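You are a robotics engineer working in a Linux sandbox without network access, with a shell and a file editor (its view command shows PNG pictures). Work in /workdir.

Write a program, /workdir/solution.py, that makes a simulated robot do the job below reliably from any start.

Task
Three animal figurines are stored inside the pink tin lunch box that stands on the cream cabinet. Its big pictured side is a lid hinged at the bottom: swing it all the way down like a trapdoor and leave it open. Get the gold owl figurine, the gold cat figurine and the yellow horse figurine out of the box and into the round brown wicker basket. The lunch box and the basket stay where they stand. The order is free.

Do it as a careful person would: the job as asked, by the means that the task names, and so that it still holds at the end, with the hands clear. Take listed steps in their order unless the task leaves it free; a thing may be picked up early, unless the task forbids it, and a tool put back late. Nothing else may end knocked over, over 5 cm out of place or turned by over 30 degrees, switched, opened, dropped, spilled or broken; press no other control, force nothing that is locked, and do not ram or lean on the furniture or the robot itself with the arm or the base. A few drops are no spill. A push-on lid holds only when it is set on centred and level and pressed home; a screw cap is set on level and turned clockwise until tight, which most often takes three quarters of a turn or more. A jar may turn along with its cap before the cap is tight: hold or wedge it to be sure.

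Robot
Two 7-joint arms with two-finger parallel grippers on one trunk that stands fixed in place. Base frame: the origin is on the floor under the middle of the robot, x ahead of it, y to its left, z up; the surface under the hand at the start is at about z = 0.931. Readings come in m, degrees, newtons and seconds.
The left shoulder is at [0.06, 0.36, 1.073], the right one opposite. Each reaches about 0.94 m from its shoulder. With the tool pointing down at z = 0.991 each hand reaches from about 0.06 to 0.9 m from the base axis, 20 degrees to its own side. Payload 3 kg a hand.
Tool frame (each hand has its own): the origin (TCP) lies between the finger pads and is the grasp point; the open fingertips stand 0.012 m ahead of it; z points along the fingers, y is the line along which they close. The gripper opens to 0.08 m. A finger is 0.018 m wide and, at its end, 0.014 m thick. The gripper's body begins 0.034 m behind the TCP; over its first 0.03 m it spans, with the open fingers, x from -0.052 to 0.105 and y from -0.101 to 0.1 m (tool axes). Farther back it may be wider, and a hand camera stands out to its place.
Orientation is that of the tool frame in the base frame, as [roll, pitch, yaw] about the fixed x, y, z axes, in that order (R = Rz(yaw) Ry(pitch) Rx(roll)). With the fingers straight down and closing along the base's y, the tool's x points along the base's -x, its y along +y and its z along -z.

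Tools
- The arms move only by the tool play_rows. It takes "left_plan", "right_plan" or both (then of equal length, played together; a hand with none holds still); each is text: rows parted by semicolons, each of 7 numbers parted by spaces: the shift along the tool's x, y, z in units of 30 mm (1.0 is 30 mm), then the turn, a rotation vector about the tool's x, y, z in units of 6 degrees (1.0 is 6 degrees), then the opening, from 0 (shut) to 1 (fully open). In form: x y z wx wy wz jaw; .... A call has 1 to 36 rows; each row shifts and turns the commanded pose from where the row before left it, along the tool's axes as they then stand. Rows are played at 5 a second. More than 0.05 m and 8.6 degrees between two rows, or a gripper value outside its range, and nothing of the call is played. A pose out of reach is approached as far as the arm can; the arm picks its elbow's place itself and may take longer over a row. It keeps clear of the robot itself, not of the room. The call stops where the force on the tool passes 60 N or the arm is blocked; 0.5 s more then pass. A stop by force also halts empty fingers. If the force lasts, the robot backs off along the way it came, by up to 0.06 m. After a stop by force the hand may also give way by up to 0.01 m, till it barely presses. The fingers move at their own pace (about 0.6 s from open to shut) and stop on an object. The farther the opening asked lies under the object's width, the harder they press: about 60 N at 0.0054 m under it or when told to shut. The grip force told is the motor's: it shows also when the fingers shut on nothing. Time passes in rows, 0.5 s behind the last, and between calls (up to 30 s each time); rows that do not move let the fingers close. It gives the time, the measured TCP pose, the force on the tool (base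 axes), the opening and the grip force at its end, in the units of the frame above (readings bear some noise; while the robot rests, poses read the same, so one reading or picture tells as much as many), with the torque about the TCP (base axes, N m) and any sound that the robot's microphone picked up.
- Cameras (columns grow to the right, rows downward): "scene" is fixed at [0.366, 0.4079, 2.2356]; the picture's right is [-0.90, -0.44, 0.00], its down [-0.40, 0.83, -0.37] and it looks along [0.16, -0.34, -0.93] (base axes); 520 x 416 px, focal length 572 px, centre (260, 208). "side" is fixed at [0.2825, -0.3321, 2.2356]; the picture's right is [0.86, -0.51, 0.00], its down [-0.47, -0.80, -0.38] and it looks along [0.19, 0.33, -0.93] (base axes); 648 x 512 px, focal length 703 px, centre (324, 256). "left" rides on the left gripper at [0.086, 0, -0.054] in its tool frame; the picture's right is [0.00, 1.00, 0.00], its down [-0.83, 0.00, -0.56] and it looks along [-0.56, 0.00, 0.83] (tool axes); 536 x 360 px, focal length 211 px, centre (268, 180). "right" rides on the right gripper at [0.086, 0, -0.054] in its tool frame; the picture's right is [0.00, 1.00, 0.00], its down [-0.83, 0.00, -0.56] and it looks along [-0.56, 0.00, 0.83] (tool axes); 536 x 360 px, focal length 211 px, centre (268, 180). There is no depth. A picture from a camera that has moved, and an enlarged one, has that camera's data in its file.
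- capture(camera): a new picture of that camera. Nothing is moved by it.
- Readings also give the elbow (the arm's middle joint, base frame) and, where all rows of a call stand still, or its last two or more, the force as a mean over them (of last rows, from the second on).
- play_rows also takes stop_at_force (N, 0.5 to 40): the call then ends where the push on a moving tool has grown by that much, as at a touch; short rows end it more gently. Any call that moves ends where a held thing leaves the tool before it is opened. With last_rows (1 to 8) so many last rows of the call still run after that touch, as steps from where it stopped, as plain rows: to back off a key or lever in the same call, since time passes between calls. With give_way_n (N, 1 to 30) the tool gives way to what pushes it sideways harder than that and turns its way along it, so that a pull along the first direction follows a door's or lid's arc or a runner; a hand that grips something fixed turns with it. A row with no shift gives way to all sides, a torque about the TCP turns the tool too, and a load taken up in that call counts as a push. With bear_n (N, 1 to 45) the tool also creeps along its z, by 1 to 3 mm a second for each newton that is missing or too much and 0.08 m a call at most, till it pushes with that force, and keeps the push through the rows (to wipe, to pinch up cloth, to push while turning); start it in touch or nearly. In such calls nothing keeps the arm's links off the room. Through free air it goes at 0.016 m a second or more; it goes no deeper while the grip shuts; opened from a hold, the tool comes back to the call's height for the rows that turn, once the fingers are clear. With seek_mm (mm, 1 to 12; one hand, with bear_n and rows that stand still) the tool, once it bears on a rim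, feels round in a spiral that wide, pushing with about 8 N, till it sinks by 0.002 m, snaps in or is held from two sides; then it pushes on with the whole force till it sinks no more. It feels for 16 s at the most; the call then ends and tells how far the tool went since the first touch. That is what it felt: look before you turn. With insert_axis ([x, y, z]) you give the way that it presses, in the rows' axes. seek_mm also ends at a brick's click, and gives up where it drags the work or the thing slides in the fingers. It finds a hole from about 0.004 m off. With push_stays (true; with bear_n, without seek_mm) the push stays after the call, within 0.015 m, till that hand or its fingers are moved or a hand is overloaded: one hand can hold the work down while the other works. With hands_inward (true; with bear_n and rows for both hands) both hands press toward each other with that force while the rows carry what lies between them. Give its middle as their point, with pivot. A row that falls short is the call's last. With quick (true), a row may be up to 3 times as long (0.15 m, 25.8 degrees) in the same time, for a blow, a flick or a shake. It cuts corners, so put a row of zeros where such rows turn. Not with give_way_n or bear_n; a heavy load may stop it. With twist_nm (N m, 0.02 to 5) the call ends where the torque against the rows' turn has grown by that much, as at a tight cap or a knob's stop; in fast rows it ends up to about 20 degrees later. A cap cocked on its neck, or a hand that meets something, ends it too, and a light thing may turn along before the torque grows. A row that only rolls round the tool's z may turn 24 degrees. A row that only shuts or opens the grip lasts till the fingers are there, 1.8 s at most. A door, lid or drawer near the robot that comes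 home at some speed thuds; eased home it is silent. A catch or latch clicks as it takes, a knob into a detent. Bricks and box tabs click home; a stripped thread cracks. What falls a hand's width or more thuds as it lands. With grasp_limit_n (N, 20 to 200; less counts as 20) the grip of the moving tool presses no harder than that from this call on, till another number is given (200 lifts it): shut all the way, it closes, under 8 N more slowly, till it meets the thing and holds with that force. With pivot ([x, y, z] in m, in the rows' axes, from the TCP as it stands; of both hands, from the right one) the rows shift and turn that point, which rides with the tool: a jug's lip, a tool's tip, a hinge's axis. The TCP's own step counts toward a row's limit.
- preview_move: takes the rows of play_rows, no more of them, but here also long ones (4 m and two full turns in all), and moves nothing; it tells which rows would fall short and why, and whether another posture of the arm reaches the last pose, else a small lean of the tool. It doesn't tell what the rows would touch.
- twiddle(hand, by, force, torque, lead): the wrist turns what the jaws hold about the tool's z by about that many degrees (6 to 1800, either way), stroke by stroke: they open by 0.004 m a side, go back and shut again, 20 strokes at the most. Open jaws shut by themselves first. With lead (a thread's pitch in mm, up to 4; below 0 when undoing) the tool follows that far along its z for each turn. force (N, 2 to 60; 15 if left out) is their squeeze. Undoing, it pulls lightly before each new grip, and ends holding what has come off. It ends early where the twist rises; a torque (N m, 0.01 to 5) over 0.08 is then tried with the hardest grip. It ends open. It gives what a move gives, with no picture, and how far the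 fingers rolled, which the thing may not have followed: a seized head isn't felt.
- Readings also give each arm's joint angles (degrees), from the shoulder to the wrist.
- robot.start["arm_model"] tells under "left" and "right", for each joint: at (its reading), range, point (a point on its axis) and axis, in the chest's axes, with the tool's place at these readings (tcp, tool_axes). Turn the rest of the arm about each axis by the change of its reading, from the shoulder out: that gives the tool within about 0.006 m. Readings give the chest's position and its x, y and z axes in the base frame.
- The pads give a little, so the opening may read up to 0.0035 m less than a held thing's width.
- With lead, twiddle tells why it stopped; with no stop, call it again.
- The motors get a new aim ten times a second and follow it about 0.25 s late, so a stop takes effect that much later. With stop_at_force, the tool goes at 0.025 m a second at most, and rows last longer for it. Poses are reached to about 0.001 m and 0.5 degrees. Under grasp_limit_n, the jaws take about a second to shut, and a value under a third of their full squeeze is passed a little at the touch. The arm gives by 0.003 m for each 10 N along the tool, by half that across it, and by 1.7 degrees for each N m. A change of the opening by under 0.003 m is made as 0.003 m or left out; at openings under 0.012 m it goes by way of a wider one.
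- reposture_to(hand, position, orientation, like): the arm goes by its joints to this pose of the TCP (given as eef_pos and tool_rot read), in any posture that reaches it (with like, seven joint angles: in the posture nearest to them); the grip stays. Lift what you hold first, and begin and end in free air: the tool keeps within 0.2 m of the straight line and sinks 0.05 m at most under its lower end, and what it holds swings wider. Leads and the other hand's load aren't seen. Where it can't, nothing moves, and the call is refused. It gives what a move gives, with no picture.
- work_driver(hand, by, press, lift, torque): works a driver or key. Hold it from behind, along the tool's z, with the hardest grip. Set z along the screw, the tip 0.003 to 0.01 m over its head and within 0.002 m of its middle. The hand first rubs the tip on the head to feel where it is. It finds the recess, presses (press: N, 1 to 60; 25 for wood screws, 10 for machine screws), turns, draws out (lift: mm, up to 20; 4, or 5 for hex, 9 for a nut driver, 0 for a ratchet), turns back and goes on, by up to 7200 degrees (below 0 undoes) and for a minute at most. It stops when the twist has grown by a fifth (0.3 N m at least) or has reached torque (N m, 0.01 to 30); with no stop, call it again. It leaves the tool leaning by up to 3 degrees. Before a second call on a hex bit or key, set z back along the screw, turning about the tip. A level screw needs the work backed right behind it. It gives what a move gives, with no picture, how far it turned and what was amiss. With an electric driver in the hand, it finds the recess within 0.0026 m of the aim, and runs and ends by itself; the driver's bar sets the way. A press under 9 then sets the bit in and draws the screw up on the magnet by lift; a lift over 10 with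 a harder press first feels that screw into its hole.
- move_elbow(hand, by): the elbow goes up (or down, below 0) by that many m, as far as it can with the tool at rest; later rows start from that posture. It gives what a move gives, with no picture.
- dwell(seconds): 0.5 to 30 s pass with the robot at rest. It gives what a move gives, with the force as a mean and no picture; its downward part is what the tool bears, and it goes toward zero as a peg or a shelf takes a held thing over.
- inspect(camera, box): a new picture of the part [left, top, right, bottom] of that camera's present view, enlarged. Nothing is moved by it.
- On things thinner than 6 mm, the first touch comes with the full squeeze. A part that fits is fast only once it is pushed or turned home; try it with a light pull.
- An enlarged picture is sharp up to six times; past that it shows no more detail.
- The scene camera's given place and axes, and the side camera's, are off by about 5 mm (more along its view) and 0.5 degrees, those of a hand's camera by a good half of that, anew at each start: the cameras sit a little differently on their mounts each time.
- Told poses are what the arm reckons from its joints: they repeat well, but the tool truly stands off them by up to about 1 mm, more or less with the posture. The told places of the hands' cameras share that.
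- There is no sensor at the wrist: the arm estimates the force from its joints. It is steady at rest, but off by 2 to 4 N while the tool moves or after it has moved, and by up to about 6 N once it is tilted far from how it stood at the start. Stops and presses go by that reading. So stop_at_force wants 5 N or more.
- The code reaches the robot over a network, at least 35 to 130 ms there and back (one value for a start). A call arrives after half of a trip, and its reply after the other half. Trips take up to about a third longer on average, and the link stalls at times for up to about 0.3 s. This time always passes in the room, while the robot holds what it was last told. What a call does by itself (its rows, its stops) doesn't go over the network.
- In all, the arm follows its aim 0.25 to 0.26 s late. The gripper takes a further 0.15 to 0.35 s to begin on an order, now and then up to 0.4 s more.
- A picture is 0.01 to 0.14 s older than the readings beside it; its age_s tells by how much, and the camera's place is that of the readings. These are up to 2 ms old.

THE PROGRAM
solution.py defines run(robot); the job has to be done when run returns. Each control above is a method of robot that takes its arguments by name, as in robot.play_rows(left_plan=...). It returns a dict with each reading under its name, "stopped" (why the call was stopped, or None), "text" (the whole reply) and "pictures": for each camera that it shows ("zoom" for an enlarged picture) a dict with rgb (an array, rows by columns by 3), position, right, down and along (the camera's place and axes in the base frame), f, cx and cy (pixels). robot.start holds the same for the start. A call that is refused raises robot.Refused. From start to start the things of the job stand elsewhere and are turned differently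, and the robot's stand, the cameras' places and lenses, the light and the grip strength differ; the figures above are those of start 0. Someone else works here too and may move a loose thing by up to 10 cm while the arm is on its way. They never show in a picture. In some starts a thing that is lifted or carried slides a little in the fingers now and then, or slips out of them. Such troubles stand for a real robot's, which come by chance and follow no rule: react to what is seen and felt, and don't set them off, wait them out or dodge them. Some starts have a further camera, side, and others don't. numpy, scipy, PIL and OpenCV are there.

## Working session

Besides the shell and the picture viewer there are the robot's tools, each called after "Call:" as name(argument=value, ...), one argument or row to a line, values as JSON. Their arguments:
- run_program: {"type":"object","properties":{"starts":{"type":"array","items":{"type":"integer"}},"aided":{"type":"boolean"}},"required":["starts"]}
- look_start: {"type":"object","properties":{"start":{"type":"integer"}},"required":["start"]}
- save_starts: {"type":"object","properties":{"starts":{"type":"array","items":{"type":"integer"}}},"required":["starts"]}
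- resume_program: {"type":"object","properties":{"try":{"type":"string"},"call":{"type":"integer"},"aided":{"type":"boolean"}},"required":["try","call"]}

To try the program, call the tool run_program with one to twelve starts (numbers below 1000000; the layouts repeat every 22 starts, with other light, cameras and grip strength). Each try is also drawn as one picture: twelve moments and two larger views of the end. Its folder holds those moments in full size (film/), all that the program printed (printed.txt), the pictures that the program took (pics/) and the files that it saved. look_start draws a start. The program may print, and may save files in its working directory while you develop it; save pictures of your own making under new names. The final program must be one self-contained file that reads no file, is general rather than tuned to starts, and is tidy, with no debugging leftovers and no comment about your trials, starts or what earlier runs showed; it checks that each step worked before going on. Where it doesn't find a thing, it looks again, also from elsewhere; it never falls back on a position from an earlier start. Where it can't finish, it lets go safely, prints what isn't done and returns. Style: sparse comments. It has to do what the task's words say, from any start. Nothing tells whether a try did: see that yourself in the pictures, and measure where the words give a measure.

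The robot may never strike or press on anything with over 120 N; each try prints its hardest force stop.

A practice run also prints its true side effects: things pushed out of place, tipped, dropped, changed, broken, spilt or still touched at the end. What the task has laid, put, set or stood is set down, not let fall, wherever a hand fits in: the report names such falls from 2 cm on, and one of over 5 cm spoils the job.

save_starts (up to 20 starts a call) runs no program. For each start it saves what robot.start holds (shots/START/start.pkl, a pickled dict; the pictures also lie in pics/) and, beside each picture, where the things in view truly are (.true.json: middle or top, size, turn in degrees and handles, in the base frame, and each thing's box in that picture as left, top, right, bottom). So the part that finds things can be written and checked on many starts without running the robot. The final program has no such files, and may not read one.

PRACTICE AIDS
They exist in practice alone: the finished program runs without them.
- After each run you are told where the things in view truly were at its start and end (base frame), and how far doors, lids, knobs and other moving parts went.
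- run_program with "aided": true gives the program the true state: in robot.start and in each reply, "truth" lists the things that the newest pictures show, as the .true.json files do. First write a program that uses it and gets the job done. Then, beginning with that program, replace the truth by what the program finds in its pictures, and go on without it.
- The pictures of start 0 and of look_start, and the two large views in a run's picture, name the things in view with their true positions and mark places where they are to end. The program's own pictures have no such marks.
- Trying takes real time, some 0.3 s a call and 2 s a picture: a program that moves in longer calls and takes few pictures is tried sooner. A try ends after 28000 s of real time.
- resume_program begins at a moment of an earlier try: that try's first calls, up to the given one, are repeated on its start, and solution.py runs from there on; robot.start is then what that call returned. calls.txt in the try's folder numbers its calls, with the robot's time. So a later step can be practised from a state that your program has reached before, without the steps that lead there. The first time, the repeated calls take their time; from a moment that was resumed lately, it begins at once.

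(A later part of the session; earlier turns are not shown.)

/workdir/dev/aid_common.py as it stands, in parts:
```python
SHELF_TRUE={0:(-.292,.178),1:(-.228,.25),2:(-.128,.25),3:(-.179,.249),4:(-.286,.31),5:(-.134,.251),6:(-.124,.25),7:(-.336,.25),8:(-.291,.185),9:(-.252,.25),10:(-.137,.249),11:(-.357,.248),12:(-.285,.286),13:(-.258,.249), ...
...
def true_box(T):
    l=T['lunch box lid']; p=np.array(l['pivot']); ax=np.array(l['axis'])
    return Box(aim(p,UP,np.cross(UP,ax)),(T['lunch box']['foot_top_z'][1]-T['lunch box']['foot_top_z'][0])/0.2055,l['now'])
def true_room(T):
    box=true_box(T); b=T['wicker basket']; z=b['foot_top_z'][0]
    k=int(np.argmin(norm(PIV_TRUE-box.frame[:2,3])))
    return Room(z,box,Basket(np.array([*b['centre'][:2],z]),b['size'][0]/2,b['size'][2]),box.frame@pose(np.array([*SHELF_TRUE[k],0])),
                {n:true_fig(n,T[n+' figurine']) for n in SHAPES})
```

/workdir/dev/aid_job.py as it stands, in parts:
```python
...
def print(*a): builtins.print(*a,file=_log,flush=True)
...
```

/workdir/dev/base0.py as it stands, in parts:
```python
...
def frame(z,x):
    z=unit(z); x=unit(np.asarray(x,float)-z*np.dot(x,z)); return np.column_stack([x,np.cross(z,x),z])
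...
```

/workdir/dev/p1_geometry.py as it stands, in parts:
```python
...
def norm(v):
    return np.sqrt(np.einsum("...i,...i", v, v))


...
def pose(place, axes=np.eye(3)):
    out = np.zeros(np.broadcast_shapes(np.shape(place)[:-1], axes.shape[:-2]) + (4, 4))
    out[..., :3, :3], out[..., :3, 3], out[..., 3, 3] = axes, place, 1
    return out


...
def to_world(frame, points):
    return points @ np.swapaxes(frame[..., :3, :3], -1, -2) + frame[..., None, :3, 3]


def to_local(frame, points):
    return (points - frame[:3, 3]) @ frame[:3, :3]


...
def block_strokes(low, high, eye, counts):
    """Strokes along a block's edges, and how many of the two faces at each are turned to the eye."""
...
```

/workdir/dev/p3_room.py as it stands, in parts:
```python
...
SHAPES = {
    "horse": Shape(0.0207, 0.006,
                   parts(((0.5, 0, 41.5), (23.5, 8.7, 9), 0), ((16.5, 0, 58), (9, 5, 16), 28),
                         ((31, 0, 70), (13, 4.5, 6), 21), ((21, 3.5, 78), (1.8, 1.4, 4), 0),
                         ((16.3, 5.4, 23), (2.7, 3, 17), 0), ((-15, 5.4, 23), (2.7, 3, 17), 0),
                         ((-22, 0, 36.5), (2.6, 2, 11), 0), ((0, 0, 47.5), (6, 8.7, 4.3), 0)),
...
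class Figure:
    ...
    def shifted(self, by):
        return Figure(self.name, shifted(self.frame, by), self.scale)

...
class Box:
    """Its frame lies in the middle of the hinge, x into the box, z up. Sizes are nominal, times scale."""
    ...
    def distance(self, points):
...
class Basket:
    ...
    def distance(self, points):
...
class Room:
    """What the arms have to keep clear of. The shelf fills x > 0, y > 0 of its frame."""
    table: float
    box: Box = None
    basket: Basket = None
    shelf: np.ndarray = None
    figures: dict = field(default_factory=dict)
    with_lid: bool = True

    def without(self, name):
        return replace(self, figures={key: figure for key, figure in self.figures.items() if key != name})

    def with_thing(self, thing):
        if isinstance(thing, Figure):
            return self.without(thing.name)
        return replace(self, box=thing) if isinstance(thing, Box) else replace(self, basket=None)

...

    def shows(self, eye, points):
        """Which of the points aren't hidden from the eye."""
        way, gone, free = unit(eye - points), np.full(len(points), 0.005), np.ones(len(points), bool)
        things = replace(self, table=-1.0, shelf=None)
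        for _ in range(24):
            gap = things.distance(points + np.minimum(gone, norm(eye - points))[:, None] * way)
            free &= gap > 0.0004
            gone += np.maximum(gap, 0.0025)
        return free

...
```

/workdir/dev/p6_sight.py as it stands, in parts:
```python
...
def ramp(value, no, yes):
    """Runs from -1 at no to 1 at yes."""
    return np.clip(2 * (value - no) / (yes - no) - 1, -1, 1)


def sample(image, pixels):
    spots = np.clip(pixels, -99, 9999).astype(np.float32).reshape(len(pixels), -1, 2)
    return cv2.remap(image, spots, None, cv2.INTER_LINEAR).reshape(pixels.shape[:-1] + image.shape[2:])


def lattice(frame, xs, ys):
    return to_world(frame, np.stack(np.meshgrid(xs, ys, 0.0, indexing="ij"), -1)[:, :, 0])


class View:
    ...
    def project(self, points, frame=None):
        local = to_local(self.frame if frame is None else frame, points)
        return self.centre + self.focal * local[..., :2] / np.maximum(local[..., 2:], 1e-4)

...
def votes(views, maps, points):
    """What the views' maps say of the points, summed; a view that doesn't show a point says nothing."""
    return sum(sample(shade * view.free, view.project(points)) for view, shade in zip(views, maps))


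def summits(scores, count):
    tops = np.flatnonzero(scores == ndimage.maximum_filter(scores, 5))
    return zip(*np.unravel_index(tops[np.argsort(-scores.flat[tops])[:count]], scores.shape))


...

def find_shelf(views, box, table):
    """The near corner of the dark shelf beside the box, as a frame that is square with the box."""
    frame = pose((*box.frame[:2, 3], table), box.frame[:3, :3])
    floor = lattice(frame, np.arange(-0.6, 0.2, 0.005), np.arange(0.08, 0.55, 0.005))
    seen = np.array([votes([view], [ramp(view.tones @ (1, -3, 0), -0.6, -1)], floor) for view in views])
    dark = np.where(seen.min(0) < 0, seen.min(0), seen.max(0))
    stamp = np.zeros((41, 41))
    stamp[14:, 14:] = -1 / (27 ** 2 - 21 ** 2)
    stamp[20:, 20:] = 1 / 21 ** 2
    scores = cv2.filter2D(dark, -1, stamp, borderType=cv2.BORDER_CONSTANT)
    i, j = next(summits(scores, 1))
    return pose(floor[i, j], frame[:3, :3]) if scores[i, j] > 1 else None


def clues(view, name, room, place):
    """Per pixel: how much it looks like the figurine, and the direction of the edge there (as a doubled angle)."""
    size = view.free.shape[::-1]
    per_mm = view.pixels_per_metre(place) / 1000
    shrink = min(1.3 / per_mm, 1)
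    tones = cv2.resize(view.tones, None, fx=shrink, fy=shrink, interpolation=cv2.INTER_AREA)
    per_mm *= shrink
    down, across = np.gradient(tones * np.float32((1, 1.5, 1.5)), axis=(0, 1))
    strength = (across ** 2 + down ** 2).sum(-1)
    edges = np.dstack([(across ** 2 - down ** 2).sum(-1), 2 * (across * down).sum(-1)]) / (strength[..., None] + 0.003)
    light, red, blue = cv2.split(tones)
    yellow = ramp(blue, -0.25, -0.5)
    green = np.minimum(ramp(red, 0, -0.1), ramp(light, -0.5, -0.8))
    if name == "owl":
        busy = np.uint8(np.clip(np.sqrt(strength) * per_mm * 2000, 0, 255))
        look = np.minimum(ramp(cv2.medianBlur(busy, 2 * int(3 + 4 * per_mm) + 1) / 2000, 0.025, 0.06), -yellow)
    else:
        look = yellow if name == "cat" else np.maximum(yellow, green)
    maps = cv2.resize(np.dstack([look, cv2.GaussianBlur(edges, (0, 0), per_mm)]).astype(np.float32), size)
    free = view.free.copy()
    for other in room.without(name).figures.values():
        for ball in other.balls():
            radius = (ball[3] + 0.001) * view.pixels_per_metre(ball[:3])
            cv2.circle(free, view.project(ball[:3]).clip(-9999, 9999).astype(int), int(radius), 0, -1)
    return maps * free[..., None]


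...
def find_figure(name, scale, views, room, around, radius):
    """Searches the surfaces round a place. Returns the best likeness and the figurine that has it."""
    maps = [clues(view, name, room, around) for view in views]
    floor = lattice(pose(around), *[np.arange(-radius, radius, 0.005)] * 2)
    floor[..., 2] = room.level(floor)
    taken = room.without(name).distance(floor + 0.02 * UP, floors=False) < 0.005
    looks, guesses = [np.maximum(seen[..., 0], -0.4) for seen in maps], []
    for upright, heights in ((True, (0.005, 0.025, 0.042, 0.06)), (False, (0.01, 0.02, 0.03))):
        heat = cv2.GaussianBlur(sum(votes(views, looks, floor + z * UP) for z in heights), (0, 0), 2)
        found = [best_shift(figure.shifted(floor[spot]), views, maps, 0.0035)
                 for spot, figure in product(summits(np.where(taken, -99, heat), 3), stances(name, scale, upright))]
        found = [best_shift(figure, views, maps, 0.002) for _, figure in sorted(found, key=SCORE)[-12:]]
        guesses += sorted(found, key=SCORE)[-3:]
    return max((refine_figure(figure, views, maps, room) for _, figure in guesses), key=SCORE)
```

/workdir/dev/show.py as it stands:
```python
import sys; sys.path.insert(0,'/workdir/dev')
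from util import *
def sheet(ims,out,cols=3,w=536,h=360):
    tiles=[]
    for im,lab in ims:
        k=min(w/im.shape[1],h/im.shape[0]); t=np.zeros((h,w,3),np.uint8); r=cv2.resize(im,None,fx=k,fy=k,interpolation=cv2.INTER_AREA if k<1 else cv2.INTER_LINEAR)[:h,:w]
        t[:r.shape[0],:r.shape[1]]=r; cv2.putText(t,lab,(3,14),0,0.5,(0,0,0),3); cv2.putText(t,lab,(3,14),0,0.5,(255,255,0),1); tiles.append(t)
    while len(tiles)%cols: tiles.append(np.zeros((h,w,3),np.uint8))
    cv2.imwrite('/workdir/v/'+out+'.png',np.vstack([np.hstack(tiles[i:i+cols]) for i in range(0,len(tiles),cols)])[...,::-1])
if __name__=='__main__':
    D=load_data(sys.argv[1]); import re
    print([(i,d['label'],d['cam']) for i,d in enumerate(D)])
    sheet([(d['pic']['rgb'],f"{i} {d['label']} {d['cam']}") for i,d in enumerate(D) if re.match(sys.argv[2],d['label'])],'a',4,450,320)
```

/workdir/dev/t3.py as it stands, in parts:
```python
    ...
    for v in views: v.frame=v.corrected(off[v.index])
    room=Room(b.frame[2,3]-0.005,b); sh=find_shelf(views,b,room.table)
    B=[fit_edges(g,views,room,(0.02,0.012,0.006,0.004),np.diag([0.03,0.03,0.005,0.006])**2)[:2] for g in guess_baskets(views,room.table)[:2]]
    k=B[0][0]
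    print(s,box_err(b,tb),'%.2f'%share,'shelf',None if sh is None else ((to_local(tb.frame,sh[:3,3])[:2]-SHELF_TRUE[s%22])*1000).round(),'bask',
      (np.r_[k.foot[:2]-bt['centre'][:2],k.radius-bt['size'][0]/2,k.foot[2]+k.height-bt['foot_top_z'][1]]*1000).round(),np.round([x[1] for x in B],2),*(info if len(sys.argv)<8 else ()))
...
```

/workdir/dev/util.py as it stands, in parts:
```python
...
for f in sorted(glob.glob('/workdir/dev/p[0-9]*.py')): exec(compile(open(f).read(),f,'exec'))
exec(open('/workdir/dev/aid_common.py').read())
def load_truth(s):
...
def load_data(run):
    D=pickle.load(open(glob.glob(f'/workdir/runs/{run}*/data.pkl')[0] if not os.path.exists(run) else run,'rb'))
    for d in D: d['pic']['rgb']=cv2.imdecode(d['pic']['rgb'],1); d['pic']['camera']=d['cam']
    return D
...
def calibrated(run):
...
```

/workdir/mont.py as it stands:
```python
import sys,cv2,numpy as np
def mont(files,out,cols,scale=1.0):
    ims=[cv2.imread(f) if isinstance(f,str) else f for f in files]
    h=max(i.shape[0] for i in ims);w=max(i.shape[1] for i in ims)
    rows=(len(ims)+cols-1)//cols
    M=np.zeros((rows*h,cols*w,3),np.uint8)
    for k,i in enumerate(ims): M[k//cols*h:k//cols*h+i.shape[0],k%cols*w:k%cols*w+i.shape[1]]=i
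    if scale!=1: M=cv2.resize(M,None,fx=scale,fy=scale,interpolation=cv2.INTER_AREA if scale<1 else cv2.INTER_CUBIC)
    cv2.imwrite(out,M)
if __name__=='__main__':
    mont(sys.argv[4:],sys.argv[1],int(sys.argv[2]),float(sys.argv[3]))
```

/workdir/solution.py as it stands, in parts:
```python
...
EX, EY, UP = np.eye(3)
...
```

View /workdir/v/a.png

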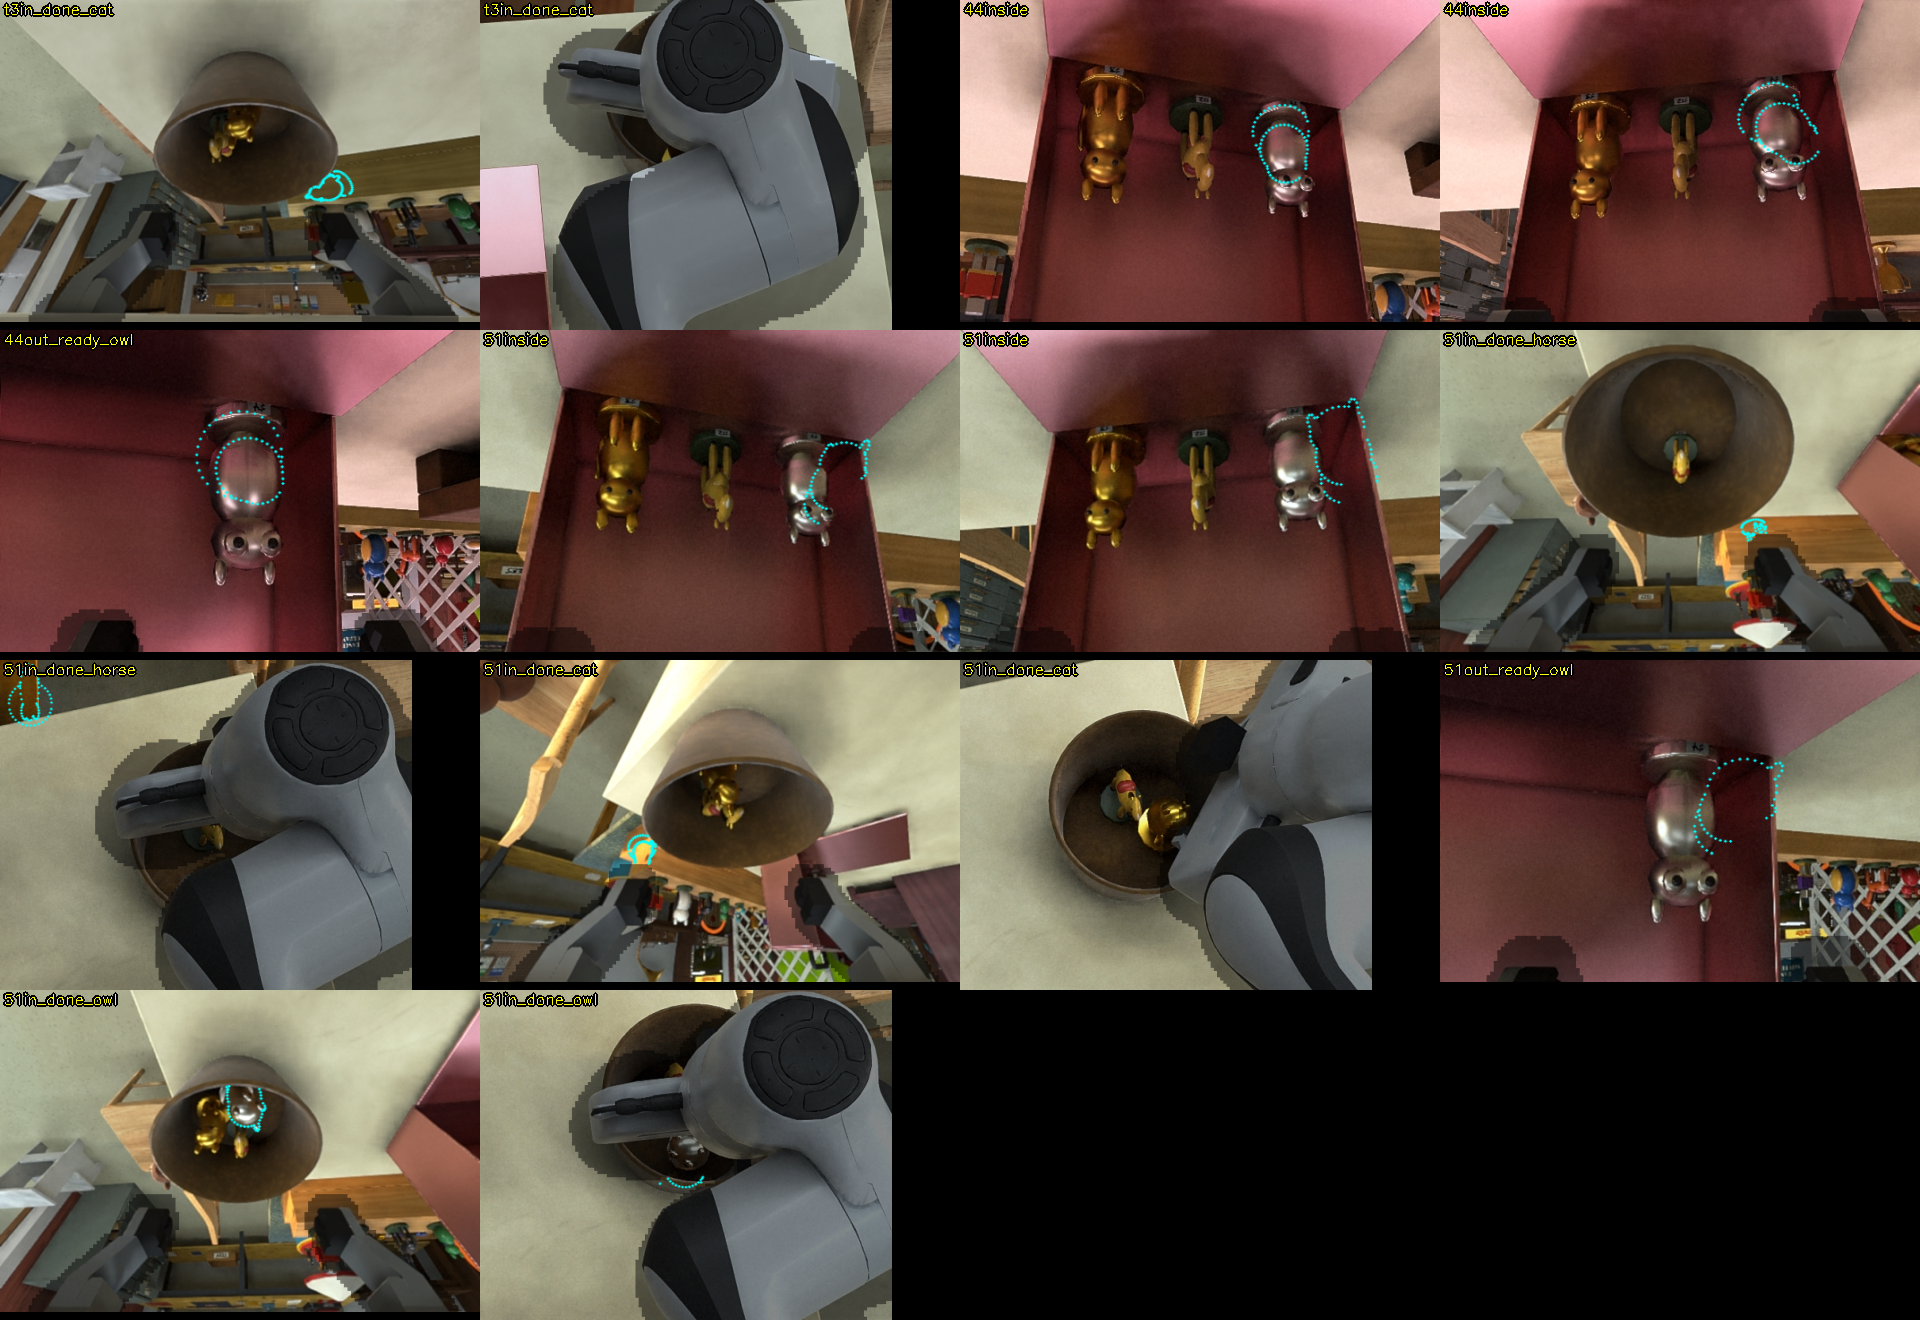

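```bash
cd /workdir && export OMP_NUM_THREADS=1 && python -c "
import sys; sys.path.insert(0,'dev')
from util import *
D=load_data('007_start63')
for i in (15,18,37): print(D[i]['truth']['horse figurine'],D[i]['truth']['owl figurine'])"
```

```text
{'name': 'horse figurine', 'centre': [0.792, -0.354, 0.973], 'size': [0.043, 0.064, 0.077], 'yaw': -128.0, 'tilt': 0, 'foot_top_z': [0.935, 1.012]} {'name': 'owl figurine', 'centre': [0.826, -0.298, 0.977], 'size': [0.043, 0.041, 0.084], 'yaw': -128.0, 'tilt': 0, 'foot_top_z': [0.935, 1.019]}
{'name': 'horse figurine', 'centre': [1.11, -0.529, 0.976], 'size': [0.061, 0.091, 0.108], 'yaw': 47.0, 'tilt': 0, 'foot_top_z': [0.922, 1.03]} {'name': 'owl figurine', 'centre': [1.039, -0.606, 0.982], 'size': [0.061, 0.058, 0.119], 'yaw': 69.0, 'tilt': 0, 'foot_top_z': [0.922, 1.041]}
{'name': 'horse figurine', 'centre': [1.11, -0.529, 0.976], 'size': [0.061, 0.091, 0.108], 'yaw': 47.0, 'tilt': 0, 'foot_top_z': [0.922, 1.03]} {'name': 'owl figurine', 'centre': [1.039, -0.606, 0.982], 'size': [0.061, 0.058, 0.119], 'yaw': 69.0, 'tilt': 0, 'foot_top_z': [0.922, 1.041]}
```

```bash
cd /workdir && export OMP_NUM_THREADS=1 && python - <<'E'
p='/workdir/dev/p6_sight.py'; s=open(p).read()
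a=s.index('def find_shelf('); b=s.index('def clues(')
s=s[:a]+'''def find_shelf(views, frame):
    """The near corner of the dark shelf beside the box, as a frame that is square with the box's."""
    floor = lattice(frame, np.arange(-0.6, 0.2, 0.005), np.arange(0.08, 0.55, 0.005))
    seen = np.array([votes([view], [ramp(view.tones @ (1, -3, 0), -0.6, -1)], floor) for view in views])
    dark = np.where(seen.min(0) < 0, seen.min(0), seen.max(0))
    stamp = np.zeros((41, 41))
    stamp[14:, 14:] = -1 / (27 ** 2 - 21 ** 2)
    stamp[20:, 20:] = 1 / 21 ** 2
    scores = cv2.filter2D(dark, -1, stamp, borderType=cv2.BORDER_CONSTANT)
    spot = next(summits(scores, 1))
    return pose(floor[spot], frame[:3, :3]) @ pose((-0.012, -0.006, 0)) if scores[spot] > 1 else None


def find_top(views, frame):
    """The front, back and right edges of the cabinet's top, in the box's frame."""
    steps = np.arange(-0.9, 0.6, 0.005)
    floor, profiles = lattice(frame, steps, steps), np.zeros((3, len(steps)))
    for view in views:
        pixels = view.project(floor)
        tones, free = sample(view.tones, pixels), (sample(view.free, pixels) > 0.99) & (steps < 0.2)
        cream = free & (norm(tones / (0.5, 0.1, 0.1)) < 1)
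        for profile, (axis, way) in zip(profiles, ((0, -1), (0, 1), (1, -1))):
            step = np.minimum(norm((np.roll(tones, -2 * way, axis) - tones) * (1, 3, 3)), 0.15) ** 2
            inside = cream & np.roll(cream, 4 * way, axis)
            profile += (step * inside * np.roll(free, -2 * way, axis)).sum(1 - axis)
    beyond = [steps < -0.1, steps > Box.BACK - 0.01, steps < -0.2]
    return tuple(steps[np.argmax(profiles * beyond, 1)])


'''+s[b:]
s=s.replace('''    taken = room.without(name).distance(floor + 0.02 * UP, floors=False) < 0.005
    looks, guesses = [np.maximum(seen[..., 0], -0.4) for seen in maps], []
    for upright, heights in ((True, (0.005, 0.025, 0.042, 0.06)), (False, (0.01, 0.02, 0.03))):
        heat = cv2.GaussianBlur(sum(votes(views, looks, floor + z * UP) for z in heights), (0, 0), 2)
''','''    others, middles, guesses = room.without(name), floor + 0.025 * UP, []
    taken = (others.distance(middles, floors=False) < 0.007) | (room.inland(floor) < -0.01)
    shown = [others.shows(view.eye, middles.reshape(-1, 3)).reshape(taken.shape) for view in views]
    for upright, heights in ((True, (0.005, 0.025, 0.042, 0.06)), (False, (0.01, 0.02, 0.03))):
        heat = sum(np.maximum(sample(seen[..., 0], view.project(floor + z * UP)), -0.4) * mask
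                   for view, seen, mask in zip(views, maps, shown) for z in heights)
        heat = cv2.GaussianBlur(heat, (0, 0), 1.5)
''').replace("summits(np.where(taken, -99, heat), 3)","summits(np.where(taken, -99, heat), 4)").replace("ndimage.maximum_filter(scores, 5)","ndimage.maximum_filter(scores, 7)")
open(p,'w').write(s)
p='/workdir/dev/p3_room.py'; s=open(p).read()
s=s.replace('''    with_lid: bool = True
''','''    edges: tuple = None
    with_lid: bool = True
''').replace('''    def shows(self, eye, points):''','''    def inland(self, points):
        """How far the points lie inside the edges of the cabinet's top, or of the open lid."""
        x, y, _ = np.moveaxis(to_local(self.box.frame, points), -1, 0)
        front, back, right = self.edges
        return np.maximum(np.minimum.reduce([x - front, back - x, y - right]),
                          np.minimum.reduce([x + Box.LID, Box.BACK - x, Box.HALF - np.abs(y)]))

    def shows(self, eye, points):''')
open(p,'w').write(s)
p='/workdir/dev/t3.py'; s=open(p).read()
s=s.replace("sh=find_shelf(views,b,room.table)","fr=shifted(b.frame,-0.005*UP); steep=[v for v in views if v.index>1 or v.frame[2,2]<-0.75]; sh=find_shelf(steep,fr); e=find_top(steep,fr)")
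a=s.index("    print(s,"); b=s.index("    L+=")
s=s[:a]+"    print(s,((to_local(tb.frame,sh[:3,3])[:2]-SHELF_TRUE[s%22])*1000).round(),(np.array(e)-np.array(SHELF_TRUE[s%22])[[0,0,1]]).round(2),round(e[0],2),end=' | ' if s%2==0 else '\\n')\n"+s[b:]
open('/workdir/dev/t3b.py','w').write(s)
E
(python dev/t3b.py $(seq 0 19) > /tmp/o1 & python dev/t3b.py $(seq 20 39) > /tmp/o2; wait; cat /tmp/o1 /tmp/o2)
```

```text
20 [ 5. -7.] [-0.04  0.5  -0.67] -0.29 | 21 [ -8. -14.] [-0.04  0.5  -0.68] -0.33
22 [-0. -6.] [-0.04  0.5  -0.67] -0.33 | 23 [-3. -7.] [-0.04  0.49 -0.66] -0.27
24 [-1.  3.] [-0.07  0.49 -0.66] -0.19 | 25 [6. 2.] [-0.04  0.5  -0.67] -0.22
26 [-10.  -8.] [-0.05  0.49 -0.66] -0.33 | 27 [-2. -1.] [-0.05  0.49 -0.67] -0.18
28 [ 0. -2.] [-0.05  0.49 -0.66] -0.17 | Traceback (most recent call last):
  File "/workdir/dev/t3b.py", line 8, in <module>
    tb=true_box(T); bt=T['wicker basket']
  File "<string>", line 11, in true_box
KeyError: 'lunch box'
Traceback (most recent call last):
  File "/workdir/dev/t3b.py", line 8, in <module>
    tb=true_box(T); bt=T['wicker basket']
  File "<string>", line 11, in true_box
KeyError: 'lunch box'
```

```bash
cd /workdir && export OMP_NUM_THREADS=1 && python - <<'E'
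p='/workdir/dev/aid_common.py'; s=open(p).read()
s=s.replace("/0.2055,l['now'])","/0.2055 if 'lunch box' in T else 1.0,l['now'])").replace("for n in SHAPES})","for n in SHAPES},(SHELF_TRUE[k][0]-0.045,SHELF_TRUE[k][0]+0.495,SHELF_TRUE[k][1]-0.665))")
open(p,'w').write(s)
E
(python dev/t3b.py $(seq 0 15) > /tmp/o1 & python dev/t3b.py 16 17 18 19 $(seq 28 39) > /tmp/o2; wait; cat /tmp/o1 /tmp/o2)
(python dev/t6.py a 006_start3 007_start{44,49,51} > /tmp/o1 & python dev/t6.py b 007_start{52,56,62,63} > /tmp/o2; wait; cat /tmp/o1 /tmp/o2 | sed 's/inr [^ ]* //')
```

```text
0 [-1. -6.] [-0.04  0.5  -0.66] -0.33 | 1 [ 0. -1.] [-0.05  0.49 -0.66] -0.27
2 [ 4. -2.] [-0.05  0.5  -0.67] -0.18 | 3 [12.  3.] [-0.05  0.49 -0.66] -0.22
4 [-7. -9.] [-0.05  0.49 -0.66] -0.33 | 5 [-8. -3.] [-0.05  0.49 -0.67] -0.18
6 [-3. -6.] [-0.05  0.49 -0.66] -0.17 | 7 [-4. -3.] [-0.04  0.49 -0.66] -0.38
8 [-4. -0.] [-0.04  0.49 -0.66] -0.33 | 9 [ 1. -6.] [-0.05  0.49 -0.66] -0.3
10 [-10.   0.] [-0.04  0.5  -0.67] -0.18 | 11 [-2.  1.] [-0.05  0.5  -0.67] -0.41
12 [-15.  -8.] [-0.05  0.49 -0.67] -0.33 | 13 [ 5. -2.] [-0.04  0.5  -0.66] -0.29
14 [ 4. -1.] [-0.05  0.49 -0.67] -0.33 | 15 [ 5. -9.] [-0.04  0.5  -0.66] -0.17
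16 [ -8. -11.] [-0.05  0.49 -0.67] -0.23 | 17 [ 4. -3.] [-0.04  0.5  -0.67] -0.33
18 [ 4. -1.] [-0.04  0.5  -0.66] -0.33 | 19 [-7. -2.] [-0.05  0.49 -0.67] -0.42
28 [ 0. -2.] [-0.05  0.49 -0.66] -0.17 | 29 [-8. -1.] [-0.04  0.49 -0.67] -0.38
30 [-6.  0.] [-0.04  0.49 -0.66] -0.33 | 31 [-2. -5.] [-0.04  0.5  -0.66] -0.29
32 [8. 1.] [-0.04  0.5  -0.66] -0.18 | 33 [ 6. 17.] [-0.05  0.5  -0.67] -0.41
34 [-14.  -1.] [-0.05  0.49 -0.67] -0.34 | 35 [-1.  1.] [-0.05  0.5  -0.67] -0.3
36 [-1. -8.] [-0.04  0.49 -0.66] -0.33 | 37 [ 7. -6.] [-0.04  0.49 -0.66] -0.17
38 [-6. -6.] [-0.04  0.46 -0.67] -0.23 | 39 [-1. -2.] [-0.04  0.5  -0.67] -0.33
t3 box 0.76(-0,-0,0|1) box 0.65(-1,0,0|0) box 0.69(-0,1,0|1)
    horse outr 0.77(-2,0,-1|0) lid 0.57(-4,-0,1|1) bask 0.46(-5,1,1|0)
    cat outr 0.71(0,0,-1|2) lid 0.69(-1,-0,-1|4) bask 0.33(59,-35,-41|110)
    owl outr 0.62(2,2,0|3) lid 0.68(0,-1,-0|1) bask 0.68(1,4,1|57)
44 box 0.69(1,-0,-1|0) box 0.64(-1,-0,-1|1) box 0.56(1,1,-1|1)
    horse outr 0.75(-1,0,-1|0) lid 0.72(-2,1,2|2) bask 0.70(-2,-0,1|1)
    cat outr 0.58(2,-0,-0|3) lid 0.79(0,-0,1|2) bask 0.53(1,0,1|2)
    owl outr 0.53(2,0,-1|0)
49 box 0.74(2,0,-0|1) box 0.60(-1,0,0|0) box 0.67(1,1,0|1)
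    horse outr 0.67(-3,1,-0|0) lid 0.38(-2,0,1|1) bask 0.65(1,-1,0|2)
    cat outr 0.62(2,-1,-0|2) lid 0.56(1,0,1|3) bask 0.55(1,-1,0|5)
    owl outr 0.59(1,-0,0|6) lid 0.58(0,-1,0|3) bask 0.40(1,-0,0|1)
51 box 0.69(0,0,1|2) box 0.63(-2,-0,0|1) box 0.52(-0,1,0|1)
    horse outr 0.78(1,-0,0|1) lid 0.60(-2,1,1|2) bask 0.77(-2,1,2|4)
    cat outr 0.66(2,-0,1|3) lid 0.73(-0,1,1|3) bask 0.38(17,3,2|157)
    owl outr 0.52(3,1,0|1) lid 0.60(-1,0,1|1) bask 0.33(-4,5,1|12)
52 box 0.80(0,0,-0|14) box 0.74(-1,-0,-0|1) box 0.69(-0,1,0|1)
    horse outr 0.84(0,-0,0|1) lid 0.83(-2,-1,1|1) bask 0.62(-1,-2,2|0)
    cat outr 0.81(2,0,0|8) lid 0.84(-0,1,0|7) bask 0.82(1,-1,1|1)
    owl outr 0.62(0,0,0|2)
56 box 0.79(1,-0,-0|1) box 0.70(-1,0,-0|0) box 0.64(1,0,-0|1)
    horse outr 0.81(-0,1,-0|1) lid 0.59(-1,0,1|1) bask 0.22(-4,161,-2|44)
    cat outr 0.76(2,-1,-1|4) lid 0.67(0,-0,-0|3) bask 0.76(-0,-0,0|2)
    owl outr 0.58(2,-0,0|1) lid 0.78(0,0,0|6) bask 0.70(2,3,1|20)
62 box 0.79(1,-1,-3|14) box 0.70(-1,-0,-0|1) box 0.66(1,0,-2|2)
    horse outr 0.80(-1,-0,0|1) lid 0.78(-2,1,3|1) bask 0.77(1,-1,-0|1)
    cat outr 0.69(1,-0,-2|10) lid 0.79(1,-0,0|1) bask 0.66(1,-0,-1|1)
    owl outr 0.57(1,0,-1|4)
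63 box 0.82(1,-1,-0|1) box 0.71(-0,1,-0|1) box 0.65(1,0,-0|1)
    horse outr 0.76(-343,197,-13|175) lid 0.62(-2,3,1|1) bask 0.70(-3,2,-0|0)
    cat outr 0.77(2,-1,0|1) lid 0.69(1,-0,1|2) inr 0.66(1,-1,0|1)
    owl outr 0.59(-215,308,-13|162) lid 0.67(-2,0,1|23) bask 0.34(247,-149,-5|87)
```

```bash
cd /workdir && export OMP_NUM_THREADS=1
cat > /tmp/a.py <<'E'
import sys,time,re; sys.path.insert(0,'/workdir/dev')
from show import *
L=[]
for run,i in (('007_start52',10),('007_start62',10),('007_start56',9)):
    D=calibrated(run); d=D[i]; v=d['view']; T=d['tools'][d['cam']]; w=d['w'][d['cam']]
    k=4; im=cv2.resize(d['pic']['rgb'],None,fx=k,fy=k,interpolation=cv2.INTER_CUBIC); im=(255*(im/255.)**0.6).astype(np.uint8)
    for s in (1,-1):
        st,_=block_strokes((-0.009,w/2,-0.008),(0.009,w/2+0.014,0.012),np.zeros(3),(6,6,6))
        for u in (v.project(to_world(T,st[:,0]*(1,s,1)))+0.5)*k-0.5: cv2.circle(im,tuple(u.astype(int)),1,(0,255,255),-1)
    L.append((im[200*k:360*k,20*k:516*k],run))
sheet(L[:2],'a',1,1984,640)
E
python /tmp/a.py
```

```text
(no output)
```

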